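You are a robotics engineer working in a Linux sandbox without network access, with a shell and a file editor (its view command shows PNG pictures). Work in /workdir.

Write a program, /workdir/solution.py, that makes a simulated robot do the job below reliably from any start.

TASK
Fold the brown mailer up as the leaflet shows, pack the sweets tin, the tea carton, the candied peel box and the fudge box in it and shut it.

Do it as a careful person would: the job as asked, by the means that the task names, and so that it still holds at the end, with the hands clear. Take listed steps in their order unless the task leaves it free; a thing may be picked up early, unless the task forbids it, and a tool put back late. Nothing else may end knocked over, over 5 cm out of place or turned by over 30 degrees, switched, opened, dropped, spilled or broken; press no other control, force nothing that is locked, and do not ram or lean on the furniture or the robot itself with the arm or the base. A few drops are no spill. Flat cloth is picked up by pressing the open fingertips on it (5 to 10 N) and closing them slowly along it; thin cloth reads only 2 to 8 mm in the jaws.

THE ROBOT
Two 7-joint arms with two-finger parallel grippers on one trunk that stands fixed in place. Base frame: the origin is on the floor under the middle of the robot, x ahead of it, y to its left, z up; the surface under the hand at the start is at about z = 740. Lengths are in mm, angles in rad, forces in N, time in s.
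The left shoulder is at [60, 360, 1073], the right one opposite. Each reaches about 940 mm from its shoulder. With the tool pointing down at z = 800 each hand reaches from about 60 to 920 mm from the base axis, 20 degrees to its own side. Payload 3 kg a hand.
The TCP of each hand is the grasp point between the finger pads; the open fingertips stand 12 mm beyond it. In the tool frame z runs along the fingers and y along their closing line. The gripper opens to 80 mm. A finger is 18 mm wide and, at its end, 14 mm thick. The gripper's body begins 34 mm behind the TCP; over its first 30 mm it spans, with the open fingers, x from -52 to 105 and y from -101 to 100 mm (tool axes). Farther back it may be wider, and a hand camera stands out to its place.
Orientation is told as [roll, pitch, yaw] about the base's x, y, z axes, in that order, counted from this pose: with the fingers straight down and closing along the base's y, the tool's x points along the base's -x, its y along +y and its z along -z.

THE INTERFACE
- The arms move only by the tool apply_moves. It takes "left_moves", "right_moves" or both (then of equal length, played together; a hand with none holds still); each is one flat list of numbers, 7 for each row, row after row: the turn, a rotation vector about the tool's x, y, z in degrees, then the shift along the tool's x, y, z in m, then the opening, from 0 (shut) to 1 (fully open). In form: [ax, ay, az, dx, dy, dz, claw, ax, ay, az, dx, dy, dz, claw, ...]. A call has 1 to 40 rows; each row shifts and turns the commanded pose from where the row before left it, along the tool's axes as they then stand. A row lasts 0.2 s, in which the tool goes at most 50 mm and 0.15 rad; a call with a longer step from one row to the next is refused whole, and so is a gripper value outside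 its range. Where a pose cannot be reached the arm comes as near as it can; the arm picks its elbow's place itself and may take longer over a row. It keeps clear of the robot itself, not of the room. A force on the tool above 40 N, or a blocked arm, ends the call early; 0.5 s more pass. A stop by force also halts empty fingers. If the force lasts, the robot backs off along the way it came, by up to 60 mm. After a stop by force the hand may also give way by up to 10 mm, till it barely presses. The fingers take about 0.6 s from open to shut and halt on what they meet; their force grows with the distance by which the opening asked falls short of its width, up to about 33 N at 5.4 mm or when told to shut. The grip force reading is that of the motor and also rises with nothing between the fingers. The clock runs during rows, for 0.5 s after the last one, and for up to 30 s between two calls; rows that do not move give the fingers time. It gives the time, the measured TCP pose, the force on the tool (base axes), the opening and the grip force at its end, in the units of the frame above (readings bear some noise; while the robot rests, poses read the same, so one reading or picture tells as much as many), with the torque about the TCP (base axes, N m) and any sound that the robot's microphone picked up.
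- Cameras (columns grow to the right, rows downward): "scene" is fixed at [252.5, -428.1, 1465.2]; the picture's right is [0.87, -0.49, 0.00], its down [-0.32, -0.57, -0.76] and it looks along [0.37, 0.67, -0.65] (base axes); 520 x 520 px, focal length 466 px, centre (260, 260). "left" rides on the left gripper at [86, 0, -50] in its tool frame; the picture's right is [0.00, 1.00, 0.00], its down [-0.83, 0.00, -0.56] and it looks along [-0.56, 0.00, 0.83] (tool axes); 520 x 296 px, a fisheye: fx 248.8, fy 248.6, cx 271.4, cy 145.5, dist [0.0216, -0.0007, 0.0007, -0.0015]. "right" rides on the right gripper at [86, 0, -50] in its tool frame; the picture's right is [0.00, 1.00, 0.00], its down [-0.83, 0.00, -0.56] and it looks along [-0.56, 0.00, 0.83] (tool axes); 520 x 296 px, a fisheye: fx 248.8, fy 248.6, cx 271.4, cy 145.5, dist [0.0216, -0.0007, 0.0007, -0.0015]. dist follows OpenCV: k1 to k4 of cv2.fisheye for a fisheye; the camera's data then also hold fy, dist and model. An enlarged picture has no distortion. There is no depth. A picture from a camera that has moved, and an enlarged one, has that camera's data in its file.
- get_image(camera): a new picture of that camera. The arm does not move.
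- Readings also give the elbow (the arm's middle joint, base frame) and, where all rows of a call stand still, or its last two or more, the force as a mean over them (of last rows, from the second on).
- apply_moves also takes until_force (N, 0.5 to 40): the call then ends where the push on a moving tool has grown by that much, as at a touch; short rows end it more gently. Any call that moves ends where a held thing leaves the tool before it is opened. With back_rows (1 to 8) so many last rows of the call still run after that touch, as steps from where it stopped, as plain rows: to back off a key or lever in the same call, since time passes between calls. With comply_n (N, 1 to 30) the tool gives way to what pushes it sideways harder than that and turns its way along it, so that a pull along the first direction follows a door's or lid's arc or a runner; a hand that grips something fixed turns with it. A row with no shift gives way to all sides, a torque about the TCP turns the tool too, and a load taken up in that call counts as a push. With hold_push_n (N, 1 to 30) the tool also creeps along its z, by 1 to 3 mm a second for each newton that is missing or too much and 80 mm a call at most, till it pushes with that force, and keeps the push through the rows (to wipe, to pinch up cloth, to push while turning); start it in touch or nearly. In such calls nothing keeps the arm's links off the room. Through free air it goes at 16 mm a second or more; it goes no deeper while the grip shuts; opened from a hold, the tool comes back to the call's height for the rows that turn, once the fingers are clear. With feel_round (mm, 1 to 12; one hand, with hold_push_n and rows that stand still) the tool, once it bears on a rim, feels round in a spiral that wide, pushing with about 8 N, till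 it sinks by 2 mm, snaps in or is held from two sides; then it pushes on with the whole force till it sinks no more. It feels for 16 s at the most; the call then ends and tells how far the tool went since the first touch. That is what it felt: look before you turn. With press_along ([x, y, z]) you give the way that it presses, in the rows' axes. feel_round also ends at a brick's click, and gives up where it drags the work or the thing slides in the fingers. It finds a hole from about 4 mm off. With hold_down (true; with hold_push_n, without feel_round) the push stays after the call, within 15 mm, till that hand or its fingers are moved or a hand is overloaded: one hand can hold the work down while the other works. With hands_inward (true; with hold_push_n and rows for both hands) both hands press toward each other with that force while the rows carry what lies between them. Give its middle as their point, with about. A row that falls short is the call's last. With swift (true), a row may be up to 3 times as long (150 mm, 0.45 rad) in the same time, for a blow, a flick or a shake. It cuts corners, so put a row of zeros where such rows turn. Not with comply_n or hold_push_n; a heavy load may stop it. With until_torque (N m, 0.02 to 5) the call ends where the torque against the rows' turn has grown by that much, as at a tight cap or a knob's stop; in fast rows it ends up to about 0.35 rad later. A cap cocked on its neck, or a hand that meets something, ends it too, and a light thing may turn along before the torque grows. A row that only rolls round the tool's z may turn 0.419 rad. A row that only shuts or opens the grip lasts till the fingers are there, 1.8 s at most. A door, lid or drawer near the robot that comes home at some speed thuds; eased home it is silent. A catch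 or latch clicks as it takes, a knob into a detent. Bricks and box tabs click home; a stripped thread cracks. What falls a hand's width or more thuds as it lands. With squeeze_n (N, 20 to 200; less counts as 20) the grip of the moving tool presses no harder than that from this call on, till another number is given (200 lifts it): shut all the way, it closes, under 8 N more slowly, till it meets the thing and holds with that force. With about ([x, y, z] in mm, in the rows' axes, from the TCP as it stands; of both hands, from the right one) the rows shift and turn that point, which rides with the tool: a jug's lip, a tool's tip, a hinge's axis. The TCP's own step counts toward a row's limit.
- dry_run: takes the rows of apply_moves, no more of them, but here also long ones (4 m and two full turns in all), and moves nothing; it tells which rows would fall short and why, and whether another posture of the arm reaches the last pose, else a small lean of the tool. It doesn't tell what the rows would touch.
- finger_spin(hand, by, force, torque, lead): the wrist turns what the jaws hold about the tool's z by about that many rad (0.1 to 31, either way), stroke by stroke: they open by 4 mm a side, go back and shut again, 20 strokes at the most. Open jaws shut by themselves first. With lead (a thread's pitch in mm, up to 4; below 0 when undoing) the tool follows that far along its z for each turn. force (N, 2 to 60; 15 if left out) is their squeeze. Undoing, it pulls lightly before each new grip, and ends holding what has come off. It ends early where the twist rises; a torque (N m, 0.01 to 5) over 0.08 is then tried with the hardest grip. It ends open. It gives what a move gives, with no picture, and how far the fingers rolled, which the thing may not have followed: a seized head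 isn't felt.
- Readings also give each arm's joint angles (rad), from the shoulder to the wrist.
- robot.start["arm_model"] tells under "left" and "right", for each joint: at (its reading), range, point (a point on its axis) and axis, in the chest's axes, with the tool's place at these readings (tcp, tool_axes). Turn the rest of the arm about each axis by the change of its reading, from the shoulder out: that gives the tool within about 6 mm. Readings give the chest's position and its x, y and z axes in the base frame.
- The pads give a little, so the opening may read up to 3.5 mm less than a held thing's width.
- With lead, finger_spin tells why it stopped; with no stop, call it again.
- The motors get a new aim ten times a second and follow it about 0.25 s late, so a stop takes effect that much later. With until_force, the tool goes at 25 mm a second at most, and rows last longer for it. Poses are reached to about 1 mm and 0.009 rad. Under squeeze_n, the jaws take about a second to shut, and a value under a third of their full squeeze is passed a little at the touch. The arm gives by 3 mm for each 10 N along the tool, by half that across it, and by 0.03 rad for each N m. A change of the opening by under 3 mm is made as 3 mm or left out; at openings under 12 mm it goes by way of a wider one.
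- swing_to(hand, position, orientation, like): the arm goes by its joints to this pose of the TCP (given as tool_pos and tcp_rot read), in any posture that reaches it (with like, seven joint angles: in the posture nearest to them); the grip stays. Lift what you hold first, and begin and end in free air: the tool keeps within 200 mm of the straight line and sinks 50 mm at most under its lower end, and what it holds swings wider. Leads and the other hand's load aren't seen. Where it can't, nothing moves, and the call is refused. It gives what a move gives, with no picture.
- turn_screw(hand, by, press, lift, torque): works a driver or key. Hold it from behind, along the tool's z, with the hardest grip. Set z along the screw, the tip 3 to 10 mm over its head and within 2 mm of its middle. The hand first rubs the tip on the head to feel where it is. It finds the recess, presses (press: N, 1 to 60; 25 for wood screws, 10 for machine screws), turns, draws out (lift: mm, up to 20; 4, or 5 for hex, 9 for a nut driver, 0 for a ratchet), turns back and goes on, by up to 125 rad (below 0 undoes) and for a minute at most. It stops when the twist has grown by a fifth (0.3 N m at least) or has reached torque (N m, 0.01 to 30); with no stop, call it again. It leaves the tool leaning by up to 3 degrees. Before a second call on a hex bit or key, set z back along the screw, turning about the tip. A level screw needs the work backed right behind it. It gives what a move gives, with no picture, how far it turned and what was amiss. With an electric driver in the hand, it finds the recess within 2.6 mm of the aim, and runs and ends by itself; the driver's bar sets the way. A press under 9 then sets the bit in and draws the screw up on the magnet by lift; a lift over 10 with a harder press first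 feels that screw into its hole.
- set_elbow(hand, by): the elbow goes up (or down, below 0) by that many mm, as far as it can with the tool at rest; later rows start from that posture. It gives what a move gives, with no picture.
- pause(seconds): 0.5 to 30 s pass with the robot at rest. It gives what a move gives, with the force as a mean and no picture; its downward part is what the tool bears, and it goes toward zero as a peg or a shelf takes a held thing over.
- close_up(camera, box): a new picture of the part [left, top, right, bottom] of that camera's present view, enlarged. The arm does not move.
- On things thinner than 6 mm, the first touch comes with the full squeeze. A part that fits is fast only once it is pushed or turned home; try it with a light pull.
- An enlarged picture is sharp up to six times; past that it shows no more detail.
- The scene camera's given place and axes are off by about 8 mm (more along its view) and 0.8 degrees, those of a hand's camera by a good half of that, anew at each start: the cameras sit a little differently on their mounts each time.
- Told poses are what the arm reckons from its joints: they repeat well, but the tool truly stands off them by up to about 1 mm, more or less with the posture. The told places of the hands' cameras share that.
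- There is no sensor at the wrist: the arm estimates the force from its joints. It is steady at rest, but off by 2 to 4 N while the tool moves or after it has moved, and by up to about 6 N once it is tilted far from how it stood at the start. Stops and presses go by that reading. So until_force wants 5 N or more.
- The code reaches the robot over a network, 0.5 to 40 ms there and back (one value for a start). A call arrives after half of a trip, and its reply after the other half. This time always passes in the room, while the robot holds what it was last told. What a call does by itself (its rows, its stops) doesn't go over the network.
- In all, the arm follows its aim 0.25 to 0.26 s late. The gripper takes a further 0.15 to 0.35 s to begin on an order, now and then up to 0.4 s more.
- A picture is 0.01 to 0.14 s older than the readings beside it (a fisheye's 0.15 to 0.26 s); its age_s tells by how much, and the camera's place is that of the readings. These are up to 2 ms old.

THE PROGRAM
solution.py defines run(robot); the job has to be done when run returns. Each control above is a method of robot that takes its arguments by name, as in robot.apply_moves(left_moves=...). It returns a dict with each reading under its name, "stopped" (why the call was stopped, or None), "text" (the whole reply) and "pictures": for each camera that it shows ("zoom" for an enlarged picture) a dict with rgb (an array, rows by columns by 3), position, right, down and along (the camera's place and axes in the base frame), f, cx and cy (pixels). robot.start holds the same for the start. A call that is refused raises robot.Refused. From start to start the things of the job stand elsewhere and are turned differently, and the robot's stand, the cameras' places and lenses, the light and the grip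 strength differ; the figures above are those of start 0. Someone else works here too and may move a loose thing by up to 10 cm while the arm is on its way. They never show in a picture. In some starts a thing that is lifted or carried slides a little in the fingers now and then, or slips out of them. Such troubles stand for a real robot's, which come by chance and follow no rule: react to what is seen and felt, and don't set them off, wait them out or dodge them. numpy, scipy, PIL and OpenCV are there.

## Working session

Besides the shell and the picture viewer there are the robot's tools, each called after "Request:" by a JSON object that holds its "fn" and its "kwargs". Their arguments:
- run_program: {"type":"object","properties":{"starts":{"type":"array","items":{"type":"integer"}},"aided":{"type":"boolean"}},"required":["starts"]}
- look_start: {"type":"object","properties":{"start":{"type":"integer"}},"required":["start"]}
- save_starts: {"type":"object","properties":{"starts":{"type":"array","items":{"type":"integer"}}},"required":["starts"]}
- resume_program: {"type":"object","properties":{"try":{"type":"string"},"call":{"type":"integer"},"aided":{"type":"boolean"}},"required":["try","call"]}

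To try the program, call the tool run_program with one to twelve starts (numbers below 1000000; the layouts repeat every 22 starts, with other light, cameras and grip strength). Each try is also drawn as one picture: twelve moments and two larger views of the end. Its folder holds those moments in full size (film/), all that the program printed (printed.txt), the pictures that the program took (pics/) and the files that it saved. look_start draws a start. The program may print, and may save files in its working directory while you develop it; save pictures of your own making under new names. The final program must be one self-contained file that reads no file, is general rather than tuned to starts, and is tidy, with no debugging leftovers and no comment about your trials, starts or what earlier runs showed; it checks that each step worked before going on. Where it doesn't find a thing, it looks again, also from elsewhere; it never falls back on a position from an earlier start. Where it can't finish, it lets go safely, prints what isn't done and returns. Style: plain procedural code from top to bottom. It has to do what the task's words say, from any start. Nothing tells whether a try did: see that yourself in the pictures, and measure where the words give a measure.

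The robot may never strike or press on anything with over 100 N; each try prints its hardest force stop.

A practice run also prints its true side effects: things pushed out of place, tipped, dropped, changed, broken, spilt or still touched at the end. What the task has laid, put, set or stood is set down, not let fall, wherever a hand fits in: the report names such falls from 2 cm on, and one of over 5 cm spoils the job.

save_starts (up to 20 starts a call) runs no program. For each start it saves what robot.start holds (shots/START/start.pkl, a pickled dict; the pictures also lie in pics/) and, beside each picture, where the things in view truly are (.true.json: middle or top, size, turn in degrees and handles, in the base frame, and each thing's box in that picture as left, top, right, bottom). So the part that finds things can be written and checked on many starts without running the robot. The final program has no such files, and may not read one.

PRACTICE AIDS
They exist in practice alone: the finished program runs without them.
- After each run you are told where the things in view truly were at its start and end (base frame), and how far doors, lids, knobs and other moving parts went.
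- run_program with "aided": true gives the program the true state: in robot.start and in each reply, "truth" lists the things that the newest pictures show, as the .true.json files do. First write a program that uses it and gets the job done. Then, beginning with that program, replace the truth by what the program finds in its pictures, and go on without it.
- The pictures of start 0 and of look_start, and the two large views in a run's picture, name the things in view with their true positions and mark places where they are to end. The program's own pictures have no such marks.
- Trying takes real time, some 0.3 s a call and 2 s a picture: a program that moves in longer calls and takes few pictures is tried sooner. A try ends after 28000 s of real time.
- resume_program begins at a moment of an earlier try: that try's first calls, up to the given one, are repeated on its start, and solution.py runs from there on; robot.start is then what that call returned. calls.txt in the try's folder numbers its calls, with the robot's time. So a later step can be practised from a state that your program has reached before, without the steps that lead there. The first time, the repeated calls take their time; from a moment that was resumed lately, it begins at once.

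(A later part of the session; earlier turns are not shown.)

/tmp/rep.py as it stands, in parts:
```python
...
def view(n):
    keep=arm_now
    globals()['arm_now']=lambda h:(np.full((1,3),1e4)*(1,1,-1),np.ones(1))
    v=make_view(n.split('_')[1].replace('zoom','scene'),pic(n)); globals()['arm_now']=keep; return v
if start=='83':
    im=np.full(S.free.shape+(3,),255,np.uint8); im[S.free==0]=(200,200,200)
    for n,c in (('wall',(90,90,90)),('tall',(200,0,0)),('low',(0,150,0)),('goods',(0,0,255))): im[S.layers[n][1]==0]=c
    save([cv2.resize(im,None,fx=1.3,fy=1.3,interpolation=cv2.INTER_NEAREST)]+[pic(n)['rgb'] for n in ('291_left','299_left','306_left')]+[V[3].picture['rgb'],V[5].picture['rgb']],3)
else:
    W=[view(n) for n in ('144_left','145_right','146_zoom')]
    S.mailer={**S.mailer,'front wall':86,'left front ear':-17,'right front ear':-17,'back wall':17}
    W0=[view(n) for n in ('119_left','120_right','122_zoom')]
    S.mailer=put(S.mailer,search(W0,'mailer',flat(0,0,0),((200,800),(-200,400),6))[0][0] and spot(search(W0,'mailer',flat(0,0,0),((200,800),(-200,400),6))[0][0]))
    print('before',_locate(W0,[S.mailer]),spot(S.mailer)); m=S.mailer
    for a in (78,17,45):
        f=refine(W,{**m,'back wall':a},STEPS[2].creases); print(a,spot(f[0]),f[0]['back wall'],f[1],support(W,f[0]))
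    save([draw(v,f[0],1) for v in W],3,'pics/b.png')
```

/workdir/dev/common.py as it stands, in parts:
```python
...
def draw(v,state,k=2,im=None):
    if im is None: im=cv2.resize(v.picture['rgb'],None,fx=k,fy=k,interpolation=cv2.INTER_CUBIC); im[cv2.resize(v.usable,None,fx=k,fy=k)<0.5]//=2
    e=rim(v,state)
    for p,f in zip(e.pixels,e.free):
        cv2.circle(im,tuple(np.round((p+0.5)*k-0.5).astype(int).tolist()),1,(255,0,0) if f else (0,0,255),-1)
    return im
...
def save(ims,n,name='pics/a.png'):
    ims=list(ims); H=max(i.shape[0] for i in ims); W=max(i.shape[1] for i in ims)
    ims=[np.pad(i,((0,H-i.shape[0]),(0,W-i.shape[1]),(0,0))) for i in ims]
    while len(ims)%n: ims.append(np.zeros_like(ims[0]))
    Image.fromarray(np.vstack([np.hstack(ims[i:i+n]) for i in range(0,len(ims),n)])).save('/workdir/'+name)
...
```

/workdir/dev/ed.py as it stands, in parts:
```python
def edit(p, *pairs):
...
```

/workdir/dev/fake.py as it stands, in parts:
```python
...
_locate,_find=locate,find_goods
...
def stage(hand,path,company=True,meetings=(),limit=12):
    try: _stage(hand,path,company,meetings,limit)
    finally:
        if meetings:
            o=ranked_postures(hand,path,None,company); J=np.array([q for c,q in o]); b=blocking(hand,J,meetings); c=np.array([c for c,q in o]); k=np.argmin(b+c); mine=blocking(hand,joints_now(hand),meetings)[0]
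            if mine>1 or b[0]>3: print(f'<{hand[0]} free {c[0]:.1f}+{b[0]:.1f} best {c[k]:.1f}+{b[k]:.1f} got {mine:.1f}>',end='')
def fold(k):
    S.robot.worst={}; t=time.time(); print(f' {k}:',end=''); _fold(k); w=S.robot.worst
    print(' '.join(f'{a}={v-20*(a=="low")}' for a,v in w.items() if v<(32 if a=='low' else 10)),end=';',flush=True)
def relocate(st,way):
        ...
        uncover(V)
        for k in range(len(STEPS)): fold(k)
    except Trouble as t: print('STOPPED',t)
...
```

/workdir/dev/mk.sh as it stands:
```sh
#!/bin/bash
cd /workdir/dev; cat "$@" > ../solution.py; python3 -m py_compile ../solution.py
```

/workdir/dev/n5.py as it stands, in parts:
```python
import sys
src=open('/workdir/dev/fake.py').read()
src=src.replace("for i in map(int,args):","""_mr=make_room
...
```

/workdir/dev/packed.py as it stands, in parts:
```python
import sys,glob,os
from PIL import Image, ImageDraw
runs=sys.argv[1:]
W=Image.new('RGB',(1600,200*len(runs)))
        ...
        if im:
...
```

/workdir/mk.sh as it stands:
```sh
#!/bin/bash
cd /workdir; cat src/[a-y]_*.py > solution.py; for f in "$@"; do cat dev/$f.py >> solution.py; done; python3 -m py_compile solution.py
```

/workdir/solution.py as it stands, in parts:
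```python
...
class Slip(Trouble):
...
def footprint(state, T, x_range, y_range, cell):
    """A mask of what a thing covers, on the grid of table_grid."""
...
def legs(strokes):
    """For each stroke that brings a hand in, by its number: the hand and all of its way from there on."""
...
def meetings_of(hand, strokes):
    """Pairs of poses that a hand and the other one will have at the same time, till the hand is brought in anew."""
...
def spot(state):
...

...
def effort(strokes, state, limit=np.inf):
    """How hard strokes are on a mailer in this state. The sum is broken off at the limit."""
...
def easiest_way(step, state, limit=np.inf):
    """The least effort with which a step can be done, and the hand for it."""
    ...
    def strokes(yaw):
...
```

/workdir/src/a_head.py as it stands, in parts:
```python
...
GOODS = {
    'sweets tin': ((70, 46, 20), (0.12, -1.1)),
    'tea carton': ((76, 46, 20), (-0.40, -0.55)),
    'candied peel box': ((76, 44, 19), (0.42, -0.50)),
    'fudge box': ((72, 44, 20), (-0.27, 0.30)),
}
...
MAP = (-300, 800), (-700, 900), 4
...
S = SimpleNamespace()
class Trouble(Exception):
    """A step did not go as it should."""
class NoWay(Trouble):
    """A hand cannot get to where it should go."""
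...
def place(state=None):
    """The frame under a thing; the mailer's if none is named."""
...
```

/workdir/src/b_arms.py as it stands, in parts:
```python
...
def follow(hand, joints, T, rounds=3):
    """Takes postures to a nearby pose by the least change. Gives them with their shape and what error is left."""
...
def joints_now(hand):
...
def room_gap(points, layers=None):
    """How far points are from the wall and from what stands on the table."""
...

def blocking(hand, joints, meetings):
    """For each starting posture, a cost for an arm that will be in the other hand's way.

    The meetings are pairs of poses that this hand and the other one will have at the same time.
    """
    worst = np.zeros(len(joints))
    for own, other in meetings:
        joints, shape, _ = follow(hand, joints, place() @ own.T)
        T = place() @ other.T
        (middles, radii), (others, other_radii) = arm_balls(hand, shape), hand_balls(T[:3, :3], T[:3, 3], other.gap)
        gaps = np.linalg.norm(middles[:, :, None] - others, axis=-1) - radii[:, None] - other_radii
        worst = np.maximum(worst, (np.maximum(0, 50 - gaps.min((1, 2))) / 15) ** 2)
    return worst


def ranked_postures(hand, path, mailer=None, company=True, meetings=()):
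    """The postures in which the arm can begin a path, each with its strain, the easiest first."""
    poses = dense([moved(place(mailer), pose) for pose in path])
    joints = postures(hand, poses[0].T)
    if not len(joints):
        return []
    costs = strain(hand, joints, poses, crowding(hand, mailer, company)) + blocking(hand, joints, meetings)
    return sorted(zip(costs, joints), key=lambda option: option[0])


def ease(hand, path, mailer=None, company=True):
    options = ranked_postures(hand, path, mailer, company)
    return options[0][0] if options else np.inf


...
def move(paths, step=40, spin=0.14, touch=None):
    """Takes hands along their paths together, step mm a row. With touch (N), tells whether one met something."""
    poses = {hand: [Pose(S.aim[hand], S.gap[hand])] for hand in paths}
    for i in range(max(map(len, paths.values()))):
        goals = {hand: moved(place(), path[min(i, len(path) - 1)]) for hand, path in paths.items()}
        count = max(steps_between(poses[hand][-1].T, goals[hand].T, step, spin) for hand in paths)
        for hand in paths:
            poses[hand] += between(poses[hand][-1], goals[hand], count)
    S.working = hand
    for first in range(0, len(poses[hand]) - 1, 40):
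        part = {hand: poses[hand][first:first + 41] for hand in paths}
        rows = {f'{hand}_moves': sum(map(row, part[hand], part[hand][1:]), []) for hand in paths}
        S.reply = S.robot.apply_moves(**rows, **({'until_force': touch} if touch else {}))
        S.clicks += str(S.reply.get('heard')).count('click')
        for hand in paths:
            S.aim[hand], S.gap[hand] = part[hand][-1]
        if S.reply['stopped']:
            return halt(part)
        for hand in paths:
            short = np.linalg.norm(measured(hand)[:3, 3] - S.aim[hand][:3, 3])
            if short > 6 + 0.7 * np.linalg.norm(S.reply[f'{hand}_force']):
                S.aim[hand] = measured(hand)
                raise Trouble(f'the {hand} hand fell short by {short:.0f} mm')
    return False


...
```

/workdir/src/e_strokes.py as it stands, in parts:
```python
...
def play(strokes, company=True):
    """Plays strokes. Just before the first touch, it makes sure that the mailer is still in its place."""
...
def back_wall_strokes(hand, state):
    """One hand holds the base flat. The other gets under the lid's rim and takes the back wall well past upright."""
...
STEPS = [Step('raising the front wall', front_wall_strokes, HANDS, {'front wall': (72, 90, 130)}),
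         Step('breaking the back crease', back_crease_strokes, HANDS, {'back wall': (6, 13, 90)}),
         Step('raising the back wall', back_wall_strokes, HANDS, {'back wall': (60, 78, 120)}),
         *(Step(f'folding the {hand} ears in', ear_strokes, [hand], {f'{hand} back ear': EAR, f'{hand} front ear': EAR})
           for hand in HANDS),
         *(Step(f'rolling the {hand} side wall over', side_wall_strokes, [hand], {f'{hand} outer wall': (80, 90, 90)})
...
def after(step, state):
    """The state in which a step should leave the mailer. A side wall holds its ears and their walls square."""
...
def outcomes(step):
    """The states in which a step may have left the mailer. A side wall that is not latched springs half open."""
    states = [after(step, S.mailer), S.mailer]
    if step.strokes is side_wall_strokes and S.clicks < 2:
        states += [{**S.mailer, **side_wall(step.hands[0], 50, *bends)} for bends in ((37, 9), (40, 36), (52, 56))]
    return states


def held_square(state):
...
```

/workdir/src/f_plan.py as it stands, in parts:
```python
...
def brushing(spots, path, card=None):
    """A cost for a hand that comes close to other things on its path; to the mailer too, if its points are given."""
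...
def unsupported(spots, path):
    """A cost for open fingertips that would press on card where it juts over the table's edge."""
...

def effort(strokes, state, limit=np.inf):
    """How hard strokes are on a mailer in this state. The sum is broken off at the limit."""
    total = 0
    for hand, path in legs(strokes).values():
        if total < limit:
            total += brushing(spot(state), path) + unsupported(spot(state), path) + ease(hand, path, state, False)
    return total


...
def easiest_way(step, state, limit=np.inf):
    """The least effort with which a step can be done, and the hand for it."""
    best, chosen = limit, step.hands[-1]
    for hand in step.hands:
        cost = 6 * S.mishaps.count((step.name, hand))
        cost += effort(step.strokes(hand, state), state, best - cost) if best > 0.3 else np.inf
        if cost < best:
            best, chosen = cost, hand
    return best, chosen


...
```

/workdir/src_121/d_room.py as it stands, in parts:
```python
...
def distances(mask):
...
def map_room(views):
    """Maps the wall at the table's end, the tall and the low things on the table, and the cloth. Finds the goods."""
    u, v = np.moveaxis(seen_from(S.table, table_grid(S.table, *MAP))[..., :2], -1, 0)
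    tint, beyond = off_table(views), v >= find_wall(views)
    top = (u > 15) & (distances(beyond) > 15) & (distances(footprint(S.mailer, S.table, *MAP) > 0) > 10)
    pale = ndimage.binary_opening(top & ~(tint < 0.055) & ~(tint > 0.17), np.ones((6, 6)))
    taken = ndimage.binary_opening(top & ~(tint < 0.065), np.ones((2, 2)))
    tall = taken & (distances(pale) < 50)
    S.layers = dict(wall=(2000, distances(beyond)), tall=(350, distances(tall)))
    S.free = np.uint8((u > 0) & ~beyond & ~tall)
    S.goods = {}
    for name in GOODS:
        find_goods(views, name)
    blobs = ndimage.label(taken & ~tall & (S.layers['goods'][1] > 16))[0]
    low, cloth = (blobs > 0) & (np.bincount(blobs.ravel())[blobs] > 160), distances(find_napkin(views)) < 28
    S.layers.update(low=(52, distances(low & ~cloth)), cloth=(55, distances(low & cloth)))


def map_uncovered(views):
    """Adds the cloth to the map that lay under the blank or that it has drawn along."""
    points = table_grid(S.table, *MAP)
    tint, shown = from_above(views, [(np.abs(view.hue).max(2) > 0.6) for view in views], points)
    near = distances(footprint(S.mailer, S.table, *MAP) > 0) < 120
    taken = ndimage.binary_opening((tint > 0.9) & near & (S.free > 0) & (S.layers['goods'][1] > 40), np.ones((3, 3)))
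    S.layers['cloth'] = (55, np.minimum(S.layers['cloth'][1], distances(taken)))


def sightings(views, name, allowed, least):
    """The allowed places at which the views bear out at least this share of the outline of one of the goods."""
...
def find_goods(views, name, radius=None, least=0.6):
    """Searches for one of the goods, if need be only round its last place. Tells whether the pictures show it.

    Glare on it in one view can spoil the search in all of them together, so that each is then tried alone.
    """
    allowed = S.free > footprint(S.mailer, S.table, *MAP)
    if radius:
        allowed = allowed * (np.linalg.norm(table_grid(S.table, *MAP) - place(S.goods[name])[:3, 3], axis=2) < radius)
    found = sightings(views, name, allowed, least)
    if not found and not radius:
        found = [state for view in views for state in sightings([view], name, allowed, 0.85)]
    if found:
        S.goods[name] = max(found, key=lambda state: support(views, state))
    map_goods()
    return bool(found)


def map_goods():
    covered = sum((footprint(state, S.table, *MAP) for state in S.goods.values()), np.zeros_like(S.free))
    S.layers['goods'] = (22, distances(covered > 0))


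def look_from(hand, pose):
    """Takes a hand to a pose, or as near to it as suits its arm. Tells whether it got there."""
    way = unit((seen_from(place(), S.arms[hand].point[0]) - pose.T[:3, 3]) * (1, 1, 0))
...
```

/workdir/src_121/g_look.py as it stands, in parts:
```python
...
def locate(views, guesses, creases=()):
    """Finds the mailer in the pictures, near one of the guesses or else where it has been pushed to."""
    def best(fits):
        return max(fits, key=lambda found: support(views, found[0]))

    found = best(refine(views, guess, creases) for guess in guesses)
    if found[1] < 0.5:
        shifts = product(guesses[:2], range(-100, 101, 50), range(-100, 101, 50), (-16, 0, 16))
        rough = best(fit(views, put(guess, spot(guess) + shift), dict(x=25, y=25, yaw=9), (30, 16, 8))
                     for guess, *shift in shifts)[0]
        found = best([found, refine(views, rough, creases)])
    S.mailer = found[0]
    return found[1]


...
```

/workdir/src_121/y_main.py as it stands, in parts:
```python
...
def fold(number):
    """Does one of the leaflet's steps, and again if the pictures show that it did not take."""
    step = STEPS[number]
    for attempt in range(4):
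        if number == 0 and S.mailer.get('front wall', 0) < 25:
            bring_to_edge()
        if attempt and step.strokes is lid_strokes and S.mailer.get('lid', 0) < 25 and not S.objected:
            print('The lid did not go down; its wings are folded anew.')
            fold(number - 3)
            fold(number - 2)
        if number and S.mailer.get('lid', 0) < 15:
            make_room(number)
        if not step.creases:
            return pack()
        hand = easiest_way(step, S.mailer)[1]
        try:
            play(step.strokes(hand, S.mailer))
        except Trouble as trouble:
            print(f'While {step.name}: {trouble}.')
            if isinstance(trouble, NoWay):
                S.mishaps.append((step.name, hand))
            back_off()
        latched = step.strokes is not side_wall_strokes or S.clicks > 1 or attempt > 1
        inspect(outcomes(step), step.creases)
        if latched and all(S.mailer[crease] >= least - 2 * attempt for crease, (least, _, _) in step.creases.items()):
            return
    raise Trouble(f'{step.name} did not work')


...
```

View /workdir/pics/a.png

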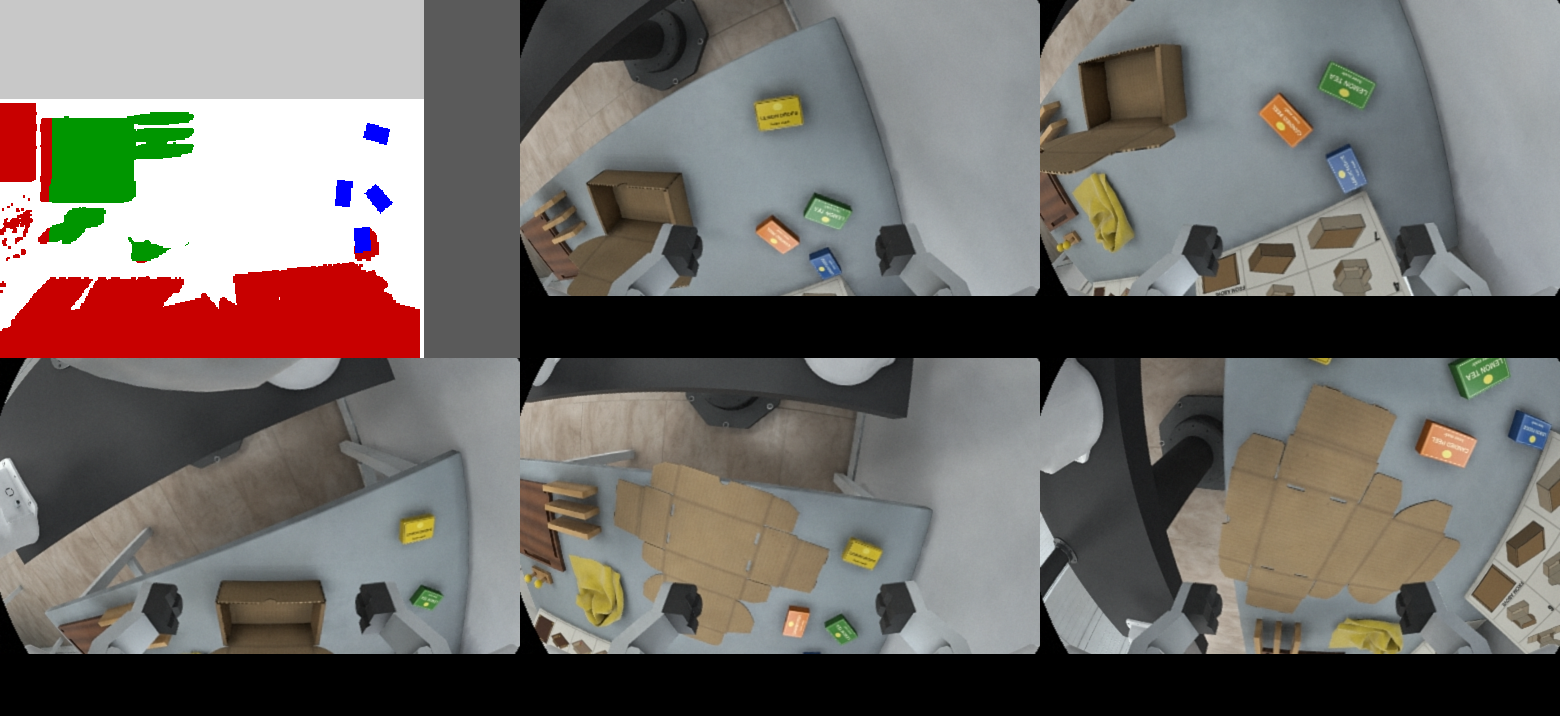

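```bash
cd /workdir; cp -r src src_127; grep -n "S.free" src/*.py; python3 - <<'E'
import sys; sys.path.insert(0,'dev')
from ed import edit
edit('src/d_room.py',
('''    tall = taken & (distances(pale) < 50)
    S.layers = dict(wall=(2000, distances(beyond)), tall=(350, distances(tall)))
    S.free = np.uint8((u > 0) & ~beyond & ~tall)
    S.goods = {}
''','''    S.top, S.tall = (u > 0) & ~beyond, taken & (distances(pale) < 50)
    S.layers, S.goods = dict(wall=(2000, distances(beyond))), {}
'''),
("taken & ~tall & (S.layers","taken & ~S.tall & (S.layers"),
("    taken = ndimage.binary_opening((tint > 0.9) & near & (S.free > 0) & (S.layers['goods'][1] > 40), np.ones((3, 3)))",
 "    free = S.top & ~S.tall & (S.layers['goods'][1] > 40)\n    taken = ndimage.binary_opening((tint > 0.9) & near & free, np.ones((3, 3)))"),
('''    Glare on it in one view can spoil the search in all of them together, so that each is then tried alone.
    """
    allowed = S.free > footprint(S.mailer, S.table, *MAP)
''','''    It may have been mapped as part of a tall thing beside it, so that the whole top is searched next. Glare on it in
    one view can spoil the search in all of them together, so that each is then tried alone.
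    """
    top = S.top & (footprint(S.mailer, S.table, *MAP) == 0)
    allowed = top & ~S.tall
'''),
("        found = [state for view in views for state in sightings([view], name, allowed, 0.85)]",
 "        found = sightings(views, name, top, 0.65)\n        found = found or [state for view in views for state in sightings([view], name, allowed, 0.85)]"),
('''def map_goods():
    covered = sum((footprint(state, S.table, *MAP) for state in S.goods.values()), np.zeros_like(S.free))
    S.layers['goods'] = (22, distances(covered > 0))
''','''def map_goods():
    """Maps the goods, and the tall things without what the goods have added to them."""
    covered = sum((footprint(state, S.table, *MAP) for state in S.goods.values()), np.zeros(S.top.shape))
    S.layers['goods'] = (22, distances(covered > 0))
    S.tall &= S.layers['goods'][1] > 26
    S.layers['tall'] = (350, distances(S.tall))
'''))
edit('src/b_arms.py',("raise Trouble(f'the {hand} hand fell short","raise NoWay(f'the {hand} hand fell short"))
edit('src/e_strokes.py',
("{'back wall': (60, 78, 120)}","{'back wall': (69, 78, 120)}"),
('''for bends in ((37, 9), (40, 36), (52, 56))]
''','''for bends in ((37, 9), (40, 36), (52, 56))]
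    if step.strokes is back_wall_strokes:
        states.insert(1, {**S.mailer, 'back wall': 48})
'''))
edit('src/g_look.py',("product(guesses[:2],","product(guesses[:3],"))
edit('src/y_main.py',
('''        if number and S.mailer.get('lid', 0) < 15:
''','''        if attempt and step.strokes is ear_strokes and S.mailer['back wall'] < 60:
            print('The back wall has sunk; it is raised anew.')
            fold(2)
        if number and S.mailer.get('lid', 0) < 15:
'''))
E
grep -n "class NoWay" -A2 src/a_head.py; grep -n "S.free" src/*.py; ./mk.sh; awk 'length>120' solution.py
python3 - <<'E'
s=open('/tmp/rep.py').read()
a=s.index("if start=='83':")
s=s[:a]+'''
if start=='83':
    print('tall gap',room_gap(place(S.goods['fudge box'])[:3,3][None],['tall']))
    g=S.goods.pop('fudge box'); S.tall|=distances(footprint(g,S.table,*MAP)>0)<20
    print('refound',find_goods(V,'fudge box'),spot(S.goods['fudge box']),room_gap(place(S.goods['fudge box'])[:3,3][None],['tall']))
    G=dict(S.goods); m=S.mailer
    for n in GOODS:
        S.goods.pop(n); S.mailer={**after(STEPS[6],after(STEPS[5],m)),'x':473,'y':140,'yaw':-113}; print(n,find_goods([view(k) for k in ('286_left','287_right','288_zoom','291_left')],n),spot(S.goods.get(n,G[n]))); S.goods.setdefault(n,G[n])
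    def locate(views,guesses,creases=()): S.mailer=guesses[0]; return 0.7
    def find_goods(*a,**k): map_goods(); return True
    map_uncovered=lambda v: None; held_offset=lambda *a: 0; S.robot.__class__=Fake
    fold(7)
else:
    S.robot.__class__=Fake
    m=S.mailer={**S.mailer,'front wall':86,'left front ear':-17,'right front ear':-17,'back wall':17,'x':446.6,'y':199.8,'yaw':-121.5}
    _c=confirm; confirm=lambda:None; st=back_wall_strokes('right',m); print(easiest_way(STEPS[2],m),effort(back_wall_strokes('left',m),m))
    S.robot.worst={}; play(st[:9]); print(S.robot.worst,joints_now('left'),joints_now('right'))
    W=[view(n) for n in ('144_left','145_right','146_zoom')]
    print(_locate(W,outcomes(STEPS[2]),STEPS[2].creases),S.mailer)
    save([draw(v,S.mailer,1) for v in W],3,'pics/b.png')
'''
open('/tmp/rep.py','w').write(s)
E
(timeout 100 python3 /tmp/rep.py 80 2>&1 | tail -8 | cut -c1-600) & timeout 100 python3 /tmp/rep.py 83 2>&1 | tail -9 | cut -c1-400; wait
```

```text
src/d_room.py:75:    S.free = np.uint8((u > 0) & ~beyond & ~tall)
src/d_room.py:89:    taken = ndimage.binary_opening((tint > 0.9) & near & (S.free > 0) & (S.layers['goods'][1] > 40), np.ones((3, 3)))
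src/d_room.py:105:    allowed = S.free > footprint(S.mailer, S.table, *MAP)
src/d_room.py:118:    covered = sum((footprint(state, S.table, *MAP) for state in S.goods.values()), np.zeros_like(S.free))
81:class NoWay(Trouble):
82-    """A hand cannot get to where it should go."""
83-
[ 440.39  164.   -101.12] {'sweets tin': array([430.4 , 456.84,  75.25]), 'tea carton': array([629.45, 461.29,  41.44]), 'candied peel box': array([613.3 , 353.96, 175.92]), 'fudge box': array([755.96, 410.76, 183.1 ])} table [322.5   0. ] 0.0 wall 604 {'scene': array([0.04, 0.03]), 'right': array([0.  , 0.01]), 'left': array([-0.02,  0.  ])}
tall gap [65.12]
refound True [757.39 412.33   5.17] [61.19]
sweets tin True [429.63 457.2   74.91]
tea carton True [629.34 459.01  41.45]
candied peel box True [641.98 354.32  18.15]
fudge box True [756.35 409.4  182.64]
 7: put can l put tea l put swe l put fud l;
[ 465.79  123.99 -109.1 ] {'sweets tin': array([410.98, 447.77,  49.97]), 'tea carton': array([709.47, 418.67,  94.15]), 'candied peel box': array([596.75, 445.82, 143.91]), 'fudge box': array([689.59, 530.85,  75.34])} table [319.5   0. ] 0.0 wall 600 {'scene': array([0.02, 0.04]), 'right': array([0.  , 0.03]), 'left': array([0.01, 0.04])}
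(np.float64(0.16104082352611362), 'right') 12.073181616969638
<l free 0.0+28.2 best 0.2+4.6 got 4.6>{'arms': 16, 'wall': 44, 'low': 46, 'tall': 27} [[-0.49  0.57  0.37  2.33 -0.65  0.33 -1.67]] [[0.63 0.51 0.11 1.64 0.09 1.04 1.23]]
0.547683923705722 {'name': 'mailer', 'x': np.float64(367.02551176096), 'y': np.float64(198.24449702240568), 'yaw': np.float64(-137.13232226727337), 'front wall': np.float64(83.14333312208993), 'left front ear': np.float64(-15.222835429271797), 'right front ear': np.float64(-15.431251209008593), 'back wall': np.float64(64.32223771524721), 'left back ear': np.float64(-3.60844065692859), 'right back ear': np.float64(-4.7152821182715705), 'lid': np.float64(-7.05687468597003)}
```

View /workdir/pics/b.png

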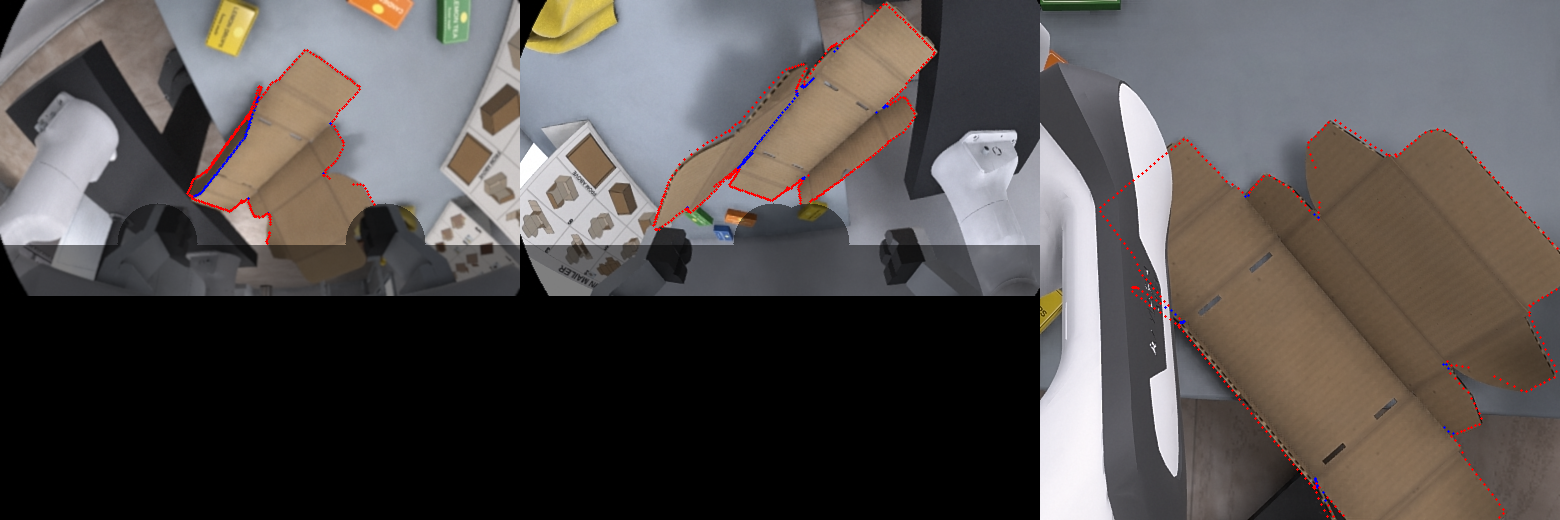

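```bash
cd /workdir; python3 - <<'E'
import sys; sys.path.insert(0,'dev')
from ed import edit
edit('src/b_arms.py',
("def blocking(hand, joints, meetings):","def blocking(hand, joints, meetings, mailer=None):"),
("follow(hand, joints, place() @ own.T)\n        T = place() @ other.T","follow(hand, joints, place(mailer) @ own.T)\n        T = place(mailer) @ other.T"),
("+ blocking(hand, joints, meetings)","+ blocking(hand, joints, meetings, mailer)"),
("def ease(hand, path, mailer=None, company=True):\n    options = ranked_postures(hand, path, mailer, company)",
 "def ease(hand, path, mailer=None, company=True, meetings=()):\n    options = ranked_postures(hand, path, mailer, company, meetings)"))
edit('src/f_plan.py',
('''def effort(strokes, state, limit=np.inf):
    """How hard strokes are on a mailer in this state. The sum is broken off at the limit."""
    total = 0
    for hand, path in legs(strokes).values():
        if total < limit:
            total += brushing(spot(state), path) + unsupported(spot(state), path) + ease(hand, path, state, False)
''','''def effort(strokes, state, limit=np.inf, crossing=False):
    """How hard strokes are on a mailer in this state. The sum is broken off at the limit.

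    Where a hand sweeps across the mailer, the room that the other arm leaves it counts as well.
    """
    total = 0
    for i, (hand, path) in legs(strokes).items():
        if total < limit:
            total += brushing(spot(state), path) + unsupported(spot(state), path)
            total += ease(hand, path, state, False, meetings_of(hand, strokes[i:]) if crossing else ())
'''),
("    best, chosen = limit, step.hands[-1]\n","    best, chosen, crossing = limit, step.hands[-1], step.strokes is back_wall_strokes\n"),
("effort(step.strokes(hand, state), state, best - cost) if","effort(step.strokes(hand, state), state, best - cost, crossing) if"))
s=open('dev/fake.py').read()
s=s.replace("for k in range(len(STEPS)): fold(k)","for k in range(3): fold(k)").replace("if v<(32 if a=='low' else 10)","if v<(32 if a=='low' else 10) or (k==2 and a=='arms')").replace("if mine>1 or b[0]>3:","if mine>1.5:")
open('/tmp/fake2.py','w').write(s)
E
./mk.sh; awk 'length>120' solution.py
(timeout 170 python3 /tmp/fake2.py 14 9 15 11 0 4 6 13 12 19 > /tmp/f1.txt 2>&1) & timeout 170 python3 /tmp/fake2.py 18 1 17 2 8 10 3 21 7 20 > /tmp/f2.txt 2>&1; wait; cat /tmp/f1.txt; echo; cat /tmp/f2.txt
```

```text
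START 14 0:[407, 132, -89]; 1:; 2:[427, 172, -73]arms=57; calls 92 clock 172 cpu 16
START 9 0:[360, 116, -90]; 1:; 2:arms=57 low=5; calls 85 clock 158 cpu 11
START 15 0:[360, 128, -90]; 1:; 2:arms=57 low=5; calls 82 clock 155 cpu 11
START 11 0:[357, 128, -90]; 1:; 2:arms=57 low=5; calls 83 clock 155 cpu 12
START 0 0:[411, 92, -90]; 1:; 2:arms=57; calls 80 clock 152 cpu 11
START 4 0:<l free 0.0+2.2 best 0.0+2.1 got 2.1>; 1:; 2:arms=57 low=4; calls 62 clock 125 cpu 7
START 6 0:[360, 128, -90]; 1:; 2:arms=57 low=5; calls 79 clock 155 cpu 12
START 13[441, 171, -153][441, 171, -153] 0:[379, 162, -130][312, 164, -90]; 1:; 2:arms=57 low=4; calls 131 clock 243 cpu 16
START 12 0:[488, -300, -134]; 1:[548, -300, -62]; 2:[508, -280, -126]arms=57; calls 102 clock 194 cpu 17
START 19[516, 138, -127][516, 138, -127] 0:[454, 129, -95]<l free 0.0+2.3 best 0.0+1.5 got 1.5>low=6; 1:; 2:[534, 129, -55]arms=56; calls 125 clock 233 cpu 18

START 18 0:[410, 72, -89]; 1:; 2:arms=57; calls 81 clock 156 cpu 11
START 1 0:[408, 104, -90]; 1:; 2:arms=57 low=5; calls 78 clock 149 cpu 11
START 17 0:[407, 132, -89]; 1:; 2:arms=57 low=5; calls 78 clock 149 cpu 11
START 2 0:[507, 140, -90]<l free 0.0+1.9 best 0.0+1.8 got 1.8>; 1:; 2:arms=57 low=5; calls 78 clock 151 cpu 10
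START 8 0:[458, 132, -90]; 1:; 2:arms=57 low=5; calls 80 clock 151 cpu 11
START 10[485, 69, -112][485, 69, -112] 0:[409, 76, -91]; 1:; 2:arms=57; calls 114 clock 211 cpu 14
START 3 0:[398, 263, -78]low=5; 1:; 2:[438, 263, -110]arms=57; calls 90 clock 172 cpu 17
START 21 0:[432, 130, -66][396, 143, -78]low=11; 1:<l free 0.0+5.9 best 0.0+0.0 got 8.2>arms=7; 2:[436, 143, -118]arms=57; calls 108 clock 199 cpu 18
START 7 0:[593, 98, -16][510, 128, -90]<l free 0.0+2.0 best 0.0+2.0 got 2.0>; 1:; 2:arms=57 low=5; calls 96 clock 184 cpu 12
START 20 0:[510, 116, -90]<l free 0.0+2.1 best 0.0+2.1 got 2.1>; 1:; 2:arms=57 low=5; calls 80 clock 152 cpu 10
```

```bash
cd /workdir; ./mk.sh; cp solution.py dev/sol_129.py; python3 -m pyflakes solution.py 2>/dev/null; grep -n "open(\|pickle\|development\|truth" solution.py
```

```text
(no output)
```

Request:
{"fn": "run_program", "kwargs": {"starts": [80,83]}}

```text
start 80: the program ran to its end; ended at 729 s after 433 calls; force stops 0; side effects: none; picture: runs/130_start80/film.png
truly, at the start (base frame, mm): brown mailer middle [468.0, 124.0, 741.0], turned -109.0 degrees; sweets tin middle [412.0, 448.0, 750.0], turned -130.0 degrees; brown mailer inside top [472.0, 122.0, 743.0], turned -109.0 degrees; tea carton middle [711.0, 418.0, 750.0], turned -86.0 degrees; candied peel box middle [599.0, 446.0, 749.0], turned 144.0 degrees; fudge box middle [690.0, 531.0, 750.0], turned 75.0 degrees; brown mailer lid middle [637.0, 65.0, 741.0], turned to -0.0 degrees (shut 90.0, open 0.0); brown mailer right lid wing middle [603.0, -35.0, 741.0], turned to 0.0 degrees (shut 90.0, open 0.0); brown mailer back wall middle [554.0, 94.0, 741.0], turned to -0.0 degrees (shut 90.0, open 0.0); brown mailer tuck flap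 middle [718.0, 37.0, 741.0], turned to -0.0 degrees (shut 90.0, open 0.0); brown mailer right back ear middle [514.0, -15.0, 741.0], turned to 0.0 degrees (shut 90.0, open 0.0); brown mailer left lid wing middle [673.0, 164.0, 741.0], turned to 0.0 degrees (shut 90.0, open 0.0); brown mailer left back ear middle [590.0, 204.0, 741.0], turned to 0.0 degrees (shut 90.0, open 0.0); napkin middle [672.0, -158.0, 757.0], its own corners [[685.0, -177.0, 740.0], [713.0, -254.0, 768.0], [567.0, -258.0, 741.0], [589.0, -81.0, 741.0]], 32% lying open; brown mailer right outer wall middle [427.0, 6.0, 741.0], turned to -0.0 degrees (shut 90.0, open 0.0); brown mailer right wall top middle [415.0, -27.0, 741.0], turned to 0.0 degrees (shut 90.0, open 0.0)
truly, at the end (base frame, mm): brown mailer middle [460.0, 141.0, 741.0], turned -113.0 degrees; brown mailer right wall top middle [425.0, 59.0, 805.0], turned to 80.4 degrees (shut 90.0, open 0.0); brown mailer left wall top middle [496.0, 224.0, 805.0], turned to 77.8 degrees (shut 90.0, open 0.0); brown mailer right outer wall middle [423.0, 56.0, 773.0], turned to 89.6 degrees (shut 90.0, open 0.0); brown mailer right lid wing middle [429.0, 67.0, 780.0], turned to 93.8 degrees (shut 90.0, open 0.0); brown mailer right front ear middle [394.0, 72.0, 772.0], turned to 89.5 degrees (shut 90.0, open 0.0); brown mailer right inner wall middle [426.0, 62.0, 775.0], turned to 98.9 degrees (shut 90.0, open 0.0); brown mailer left front ear middle [465.0, 237.0, 772.0], turned to 89.5 degrees (shut 90.0, open 0.0); holder side middle [375.0, -185.0, 766.0], turned -90.0 degrees; brown mailer left outer wall middle [497.0, 227.0, 773.0], turned to 89.7 degrees (shut 90.0, open 0.0); brown mailer left lid wing middle [491.0, 214.0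, 780.0], turned to 97.1 degrees (shut 90.0, open 0.0); brown mailer left inner wall middle [494.0, 221.0, 775.0], turned to 101.4 degrees (shut 90.0, open 0.0); holder side middle [421.0, -185.0, 766.0], turned -90.0 degrees; holder side middle [467.0, -185.0, 766.0], turned -90.0 degrees; brown mailer lid middle [460.0, 141.0, 803.0], turned to 90.1 degrees (shut 90.0, open 0.0); brown mailer tuck flap middle [408.0, 164.0, 774.0], turned to 89.6 degrees (shut 90.0, open 0.0)
truly, parts that move: brown mailer lid turns from 90 (shut) to 0 (open) degrees: -0 at the start, -1.1 to 90.1 on the way, 90.1 at the end; brown mailer right lid wing turns from 90 (shut) to 0 (open) degrees: 0 at the start, 0 to 162.9 on the way, 93.8 at the end; brown mailer back wall turns from 90 (shut) to 0 (open) degrees: -0 at the start, -0 to 138.4 on the way, 91.1 at the end; brown mailer tuck flap turns from 90 (shut) to 0 (open) degrees: -0 at the start, -0.7 to 89.8 on the way, 89.6 at the end; brown mailer right back ear turns from 90 (shut) to 0 (open) degrees: 0 at the start, -5.7 to 130.9 on the way, 89.5 at the end; brown mailer left lid wing turns from 90 (shut) to 0 (open) degrees: 0 at the start, 0 to 166.4 on the way, 97.1 at the end; brown mailer left back ear turns from 90 (shut) to 0 (open) degrees: 0 at the start, -5.7 to 132.8 on the way, 89.5 at the end; brown mailer right outer wall turns from 90 (shut) to 0 (open) degrees: -0 at the start, -0.7 to 90.4 on the way, 89.6 at the end
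The mailer is folded, packed and shut.

start 83: the program ran to its end; ended at 811 s after 474 calls; force stops 1, the hardest at 44 N; side effects: none; picture: runs/130_start83/film.png
truly, at the start (base frame, mm): brown mailer middle [440.0, 164.0, 741.0], turned -101.0 degrees; sweets tin middle [428.0, 457.0, 750.0], turned 76.0 degrees; brown mailer inside top [444.0, 163.0, 743.0], turned -101.0 degrees; tea carton middle [628.0, 463.0, 750.0], turned -138.0 degrees; candied peel box middle [612.0, 355.0, 749.0], turned 176.0 degrees; fudge box middle [756.0, 414.0, 750.0], turned -176.0 degrees; brown mailer right outer wall middle [416.0, 41.0, 741.0], turned to -0.0 degrees (shut 90.0, open 0.0); brown mailer right wall top middle [409.0, 7.0, 741.0], turned to 0.0 degrees (shut 90.0, open 0.0); brown mailer right inner wall middle [403.0, -27.0, 741.0], turned to 0.0 degrees (shut 90.0, open 0.0); brown mailer right front ear middle [330.0, 67.0, 741.0], turned to -0.0 degrees (shut 90.0, open 0.0); brown mailer right back ear middle [505.0, 33.0, 741.0], turned to 0.0 degrees (shut 90.0, open 0.0); brown mailer front wall middle [351.0, 181.0, 741.0], turned to 0.0 degrees (shut 90.0, open 0.0); brown mailer left front ear middle [375.0, 295.0, 741.0], turned to -0.0 degrees (shut 90.0, open 0.0); brown mailer back wall middle [529.0, 147.0, 741.0], turned to -0.0 degrees (shut 90.0, open 0.0); brown mailer left inner wall middle [477.0, 355.0, 741.0], turned to 0.0 degrees (shut 90.0, open 0.0); brown mailer left wall top middle [470.0, 321.0, 741.0], turned to 0.0 degrees (shut 90.0, open 0.0)
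truly, at the end (base frame, mm): brown mailer middle [444.0, 125.0, 741.0], turned -114.0 degrees; brown mailer right wall top middle [407.0, 43.0, 805.0], turned to 80.6 degrees (shut 90.0, open 0.0); brown mailer left wall top middle [481.0, 208.0, 805.0], turned to 78.7 degrees (shut 90.0, open 0.0); brown mailer right outer wall middle [406.0, 40.0, 773.0], turned to 89.6 degrees (shut 90.0, open 0.0); holder side middle [375.0, -185.0, 766.0], turned -90.0 degrees; brown mailer right lid wing middle [412.0, 53.0, 780.0], turned to 97.4 degrees (shut 90.0, open 0.0); brown mailer right inner wall middle [409.0, 47.0, 775.0], turned to 98.7 degrees (shut 90.0, open 0.0); brown mailer left outer wall middle [482.0, 211.0, 773.0], turned to 89.7 degrees (shut 90.0, open 0.0); holder side middle [421.0, -185.0, 766.0], turned -90.0 degrees; brown mailer left inner wall middle [480.0, 204.0, 775.0], turned to 100.5 degrees (shut 90.0, open 0.0); holder side middle [467.0, -185.0, 766.0], turned -90.0 degrees; brown mailer lid middle [444.0, 125.0, 804.0], turned to 89.8 degrees (shut 90.0, open 0.0); brown mailer tuck flap middle [393.0, 148.0, 775.0], turned to 89.8 degrees (shut 90.0, open 0.0); brown mailer front wall middle [390.0, 150.0, 773.0], turned to 89.2 degrees (shut 90.0, open 0.0); brown mailer back wall middle [497.0, 101.0, 773.0], turned to 91.2 degrees (shut 90.0, open 0.0); napkin middle [672.0, -158.0, 757.0], its own corners [[685.0, -176.0, 740.0], [713.0, -253.0, 768.0], [567.0, -258.0, 741.0], [589.0, -81.0, 741.0]], 32% lying open
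truly, parts that move: brown mailer right outer wall turns from 90 (shut) to 0 (open) degrees: -0 at the start, -0.6 to 90.4 on the way, 89.6 at the end; brown mailer right wall top turns from 90 (shut) to 0 (open) degrees: 0 at the start, -0.4 to 98.3 on the way, 80.6 at the end; brown mailer right inner wall turns from 90 (shut) to 0 (open) degrees: 0 at the start, -0.1 to 105.7 on the way, 98.7 at the end; brown mailer right front ear turns from 90 (shut) to 0 (open) degrees: -0 at the start, -35.7 to 142 on the way, 89.5 at the end; brown mailer right back ear turns from 90 (shut) to 0 (open) degrees: 0 at the start, -5.5 to 130.8 on the way, 89.5 at the end; brown mailer front wall turns from 90 (shut) to 0 (open) degrees: 0 at the start, 0 to 148.9 on the way, 89.2 at the end; brown mailer left front ear turns from 90 (shut) to 0 (open) degrees: -0 at the start, -35.7 to 141.7 on the way, 89.5 at the end; brown mailer back wall turns from 90 (shut) to 0 (open) degrees: -0 at the start, -0 to 138.3 on the way, 91.2 at the end
While rolling the right side wall over: stopped in row 6 (right hand): the force on the tool passed its limit at 44 N (the readings are from after the stop).
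While packing the sweets tin: the fingers have missed it.
While packing the sweets tin: it does not lie as it did.
The mailer is folded, packed and shut.
```

```bash
cd /workdir; cmp solution.py dev/sol_129.py && echo same; timeout 20 python3 dev/packed.py 130_start80 130_start83 128_start114 128_start95
```

```text
same
```

View /workdir/pics/a.png

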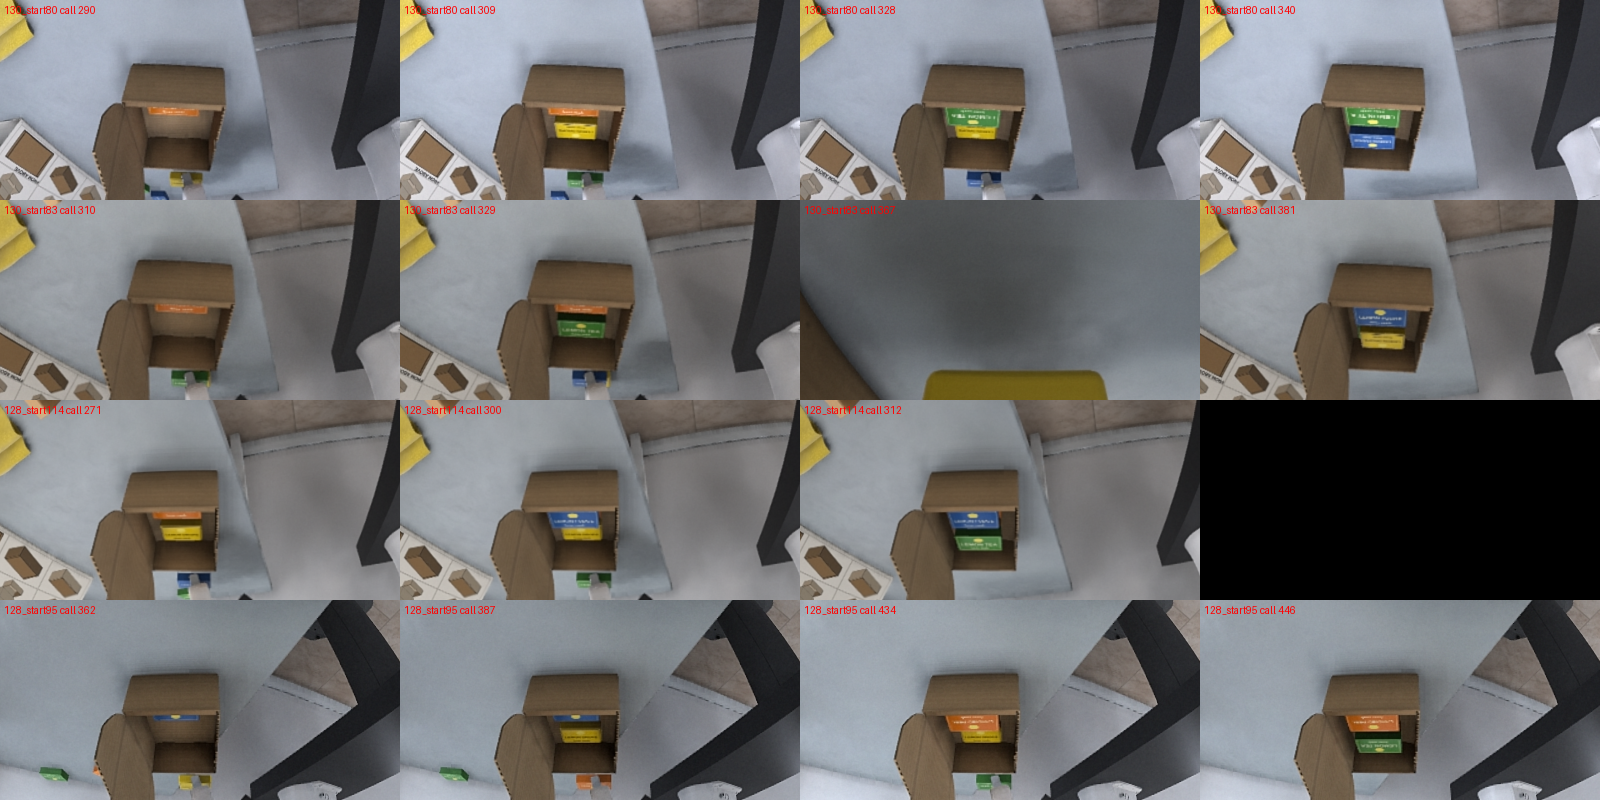

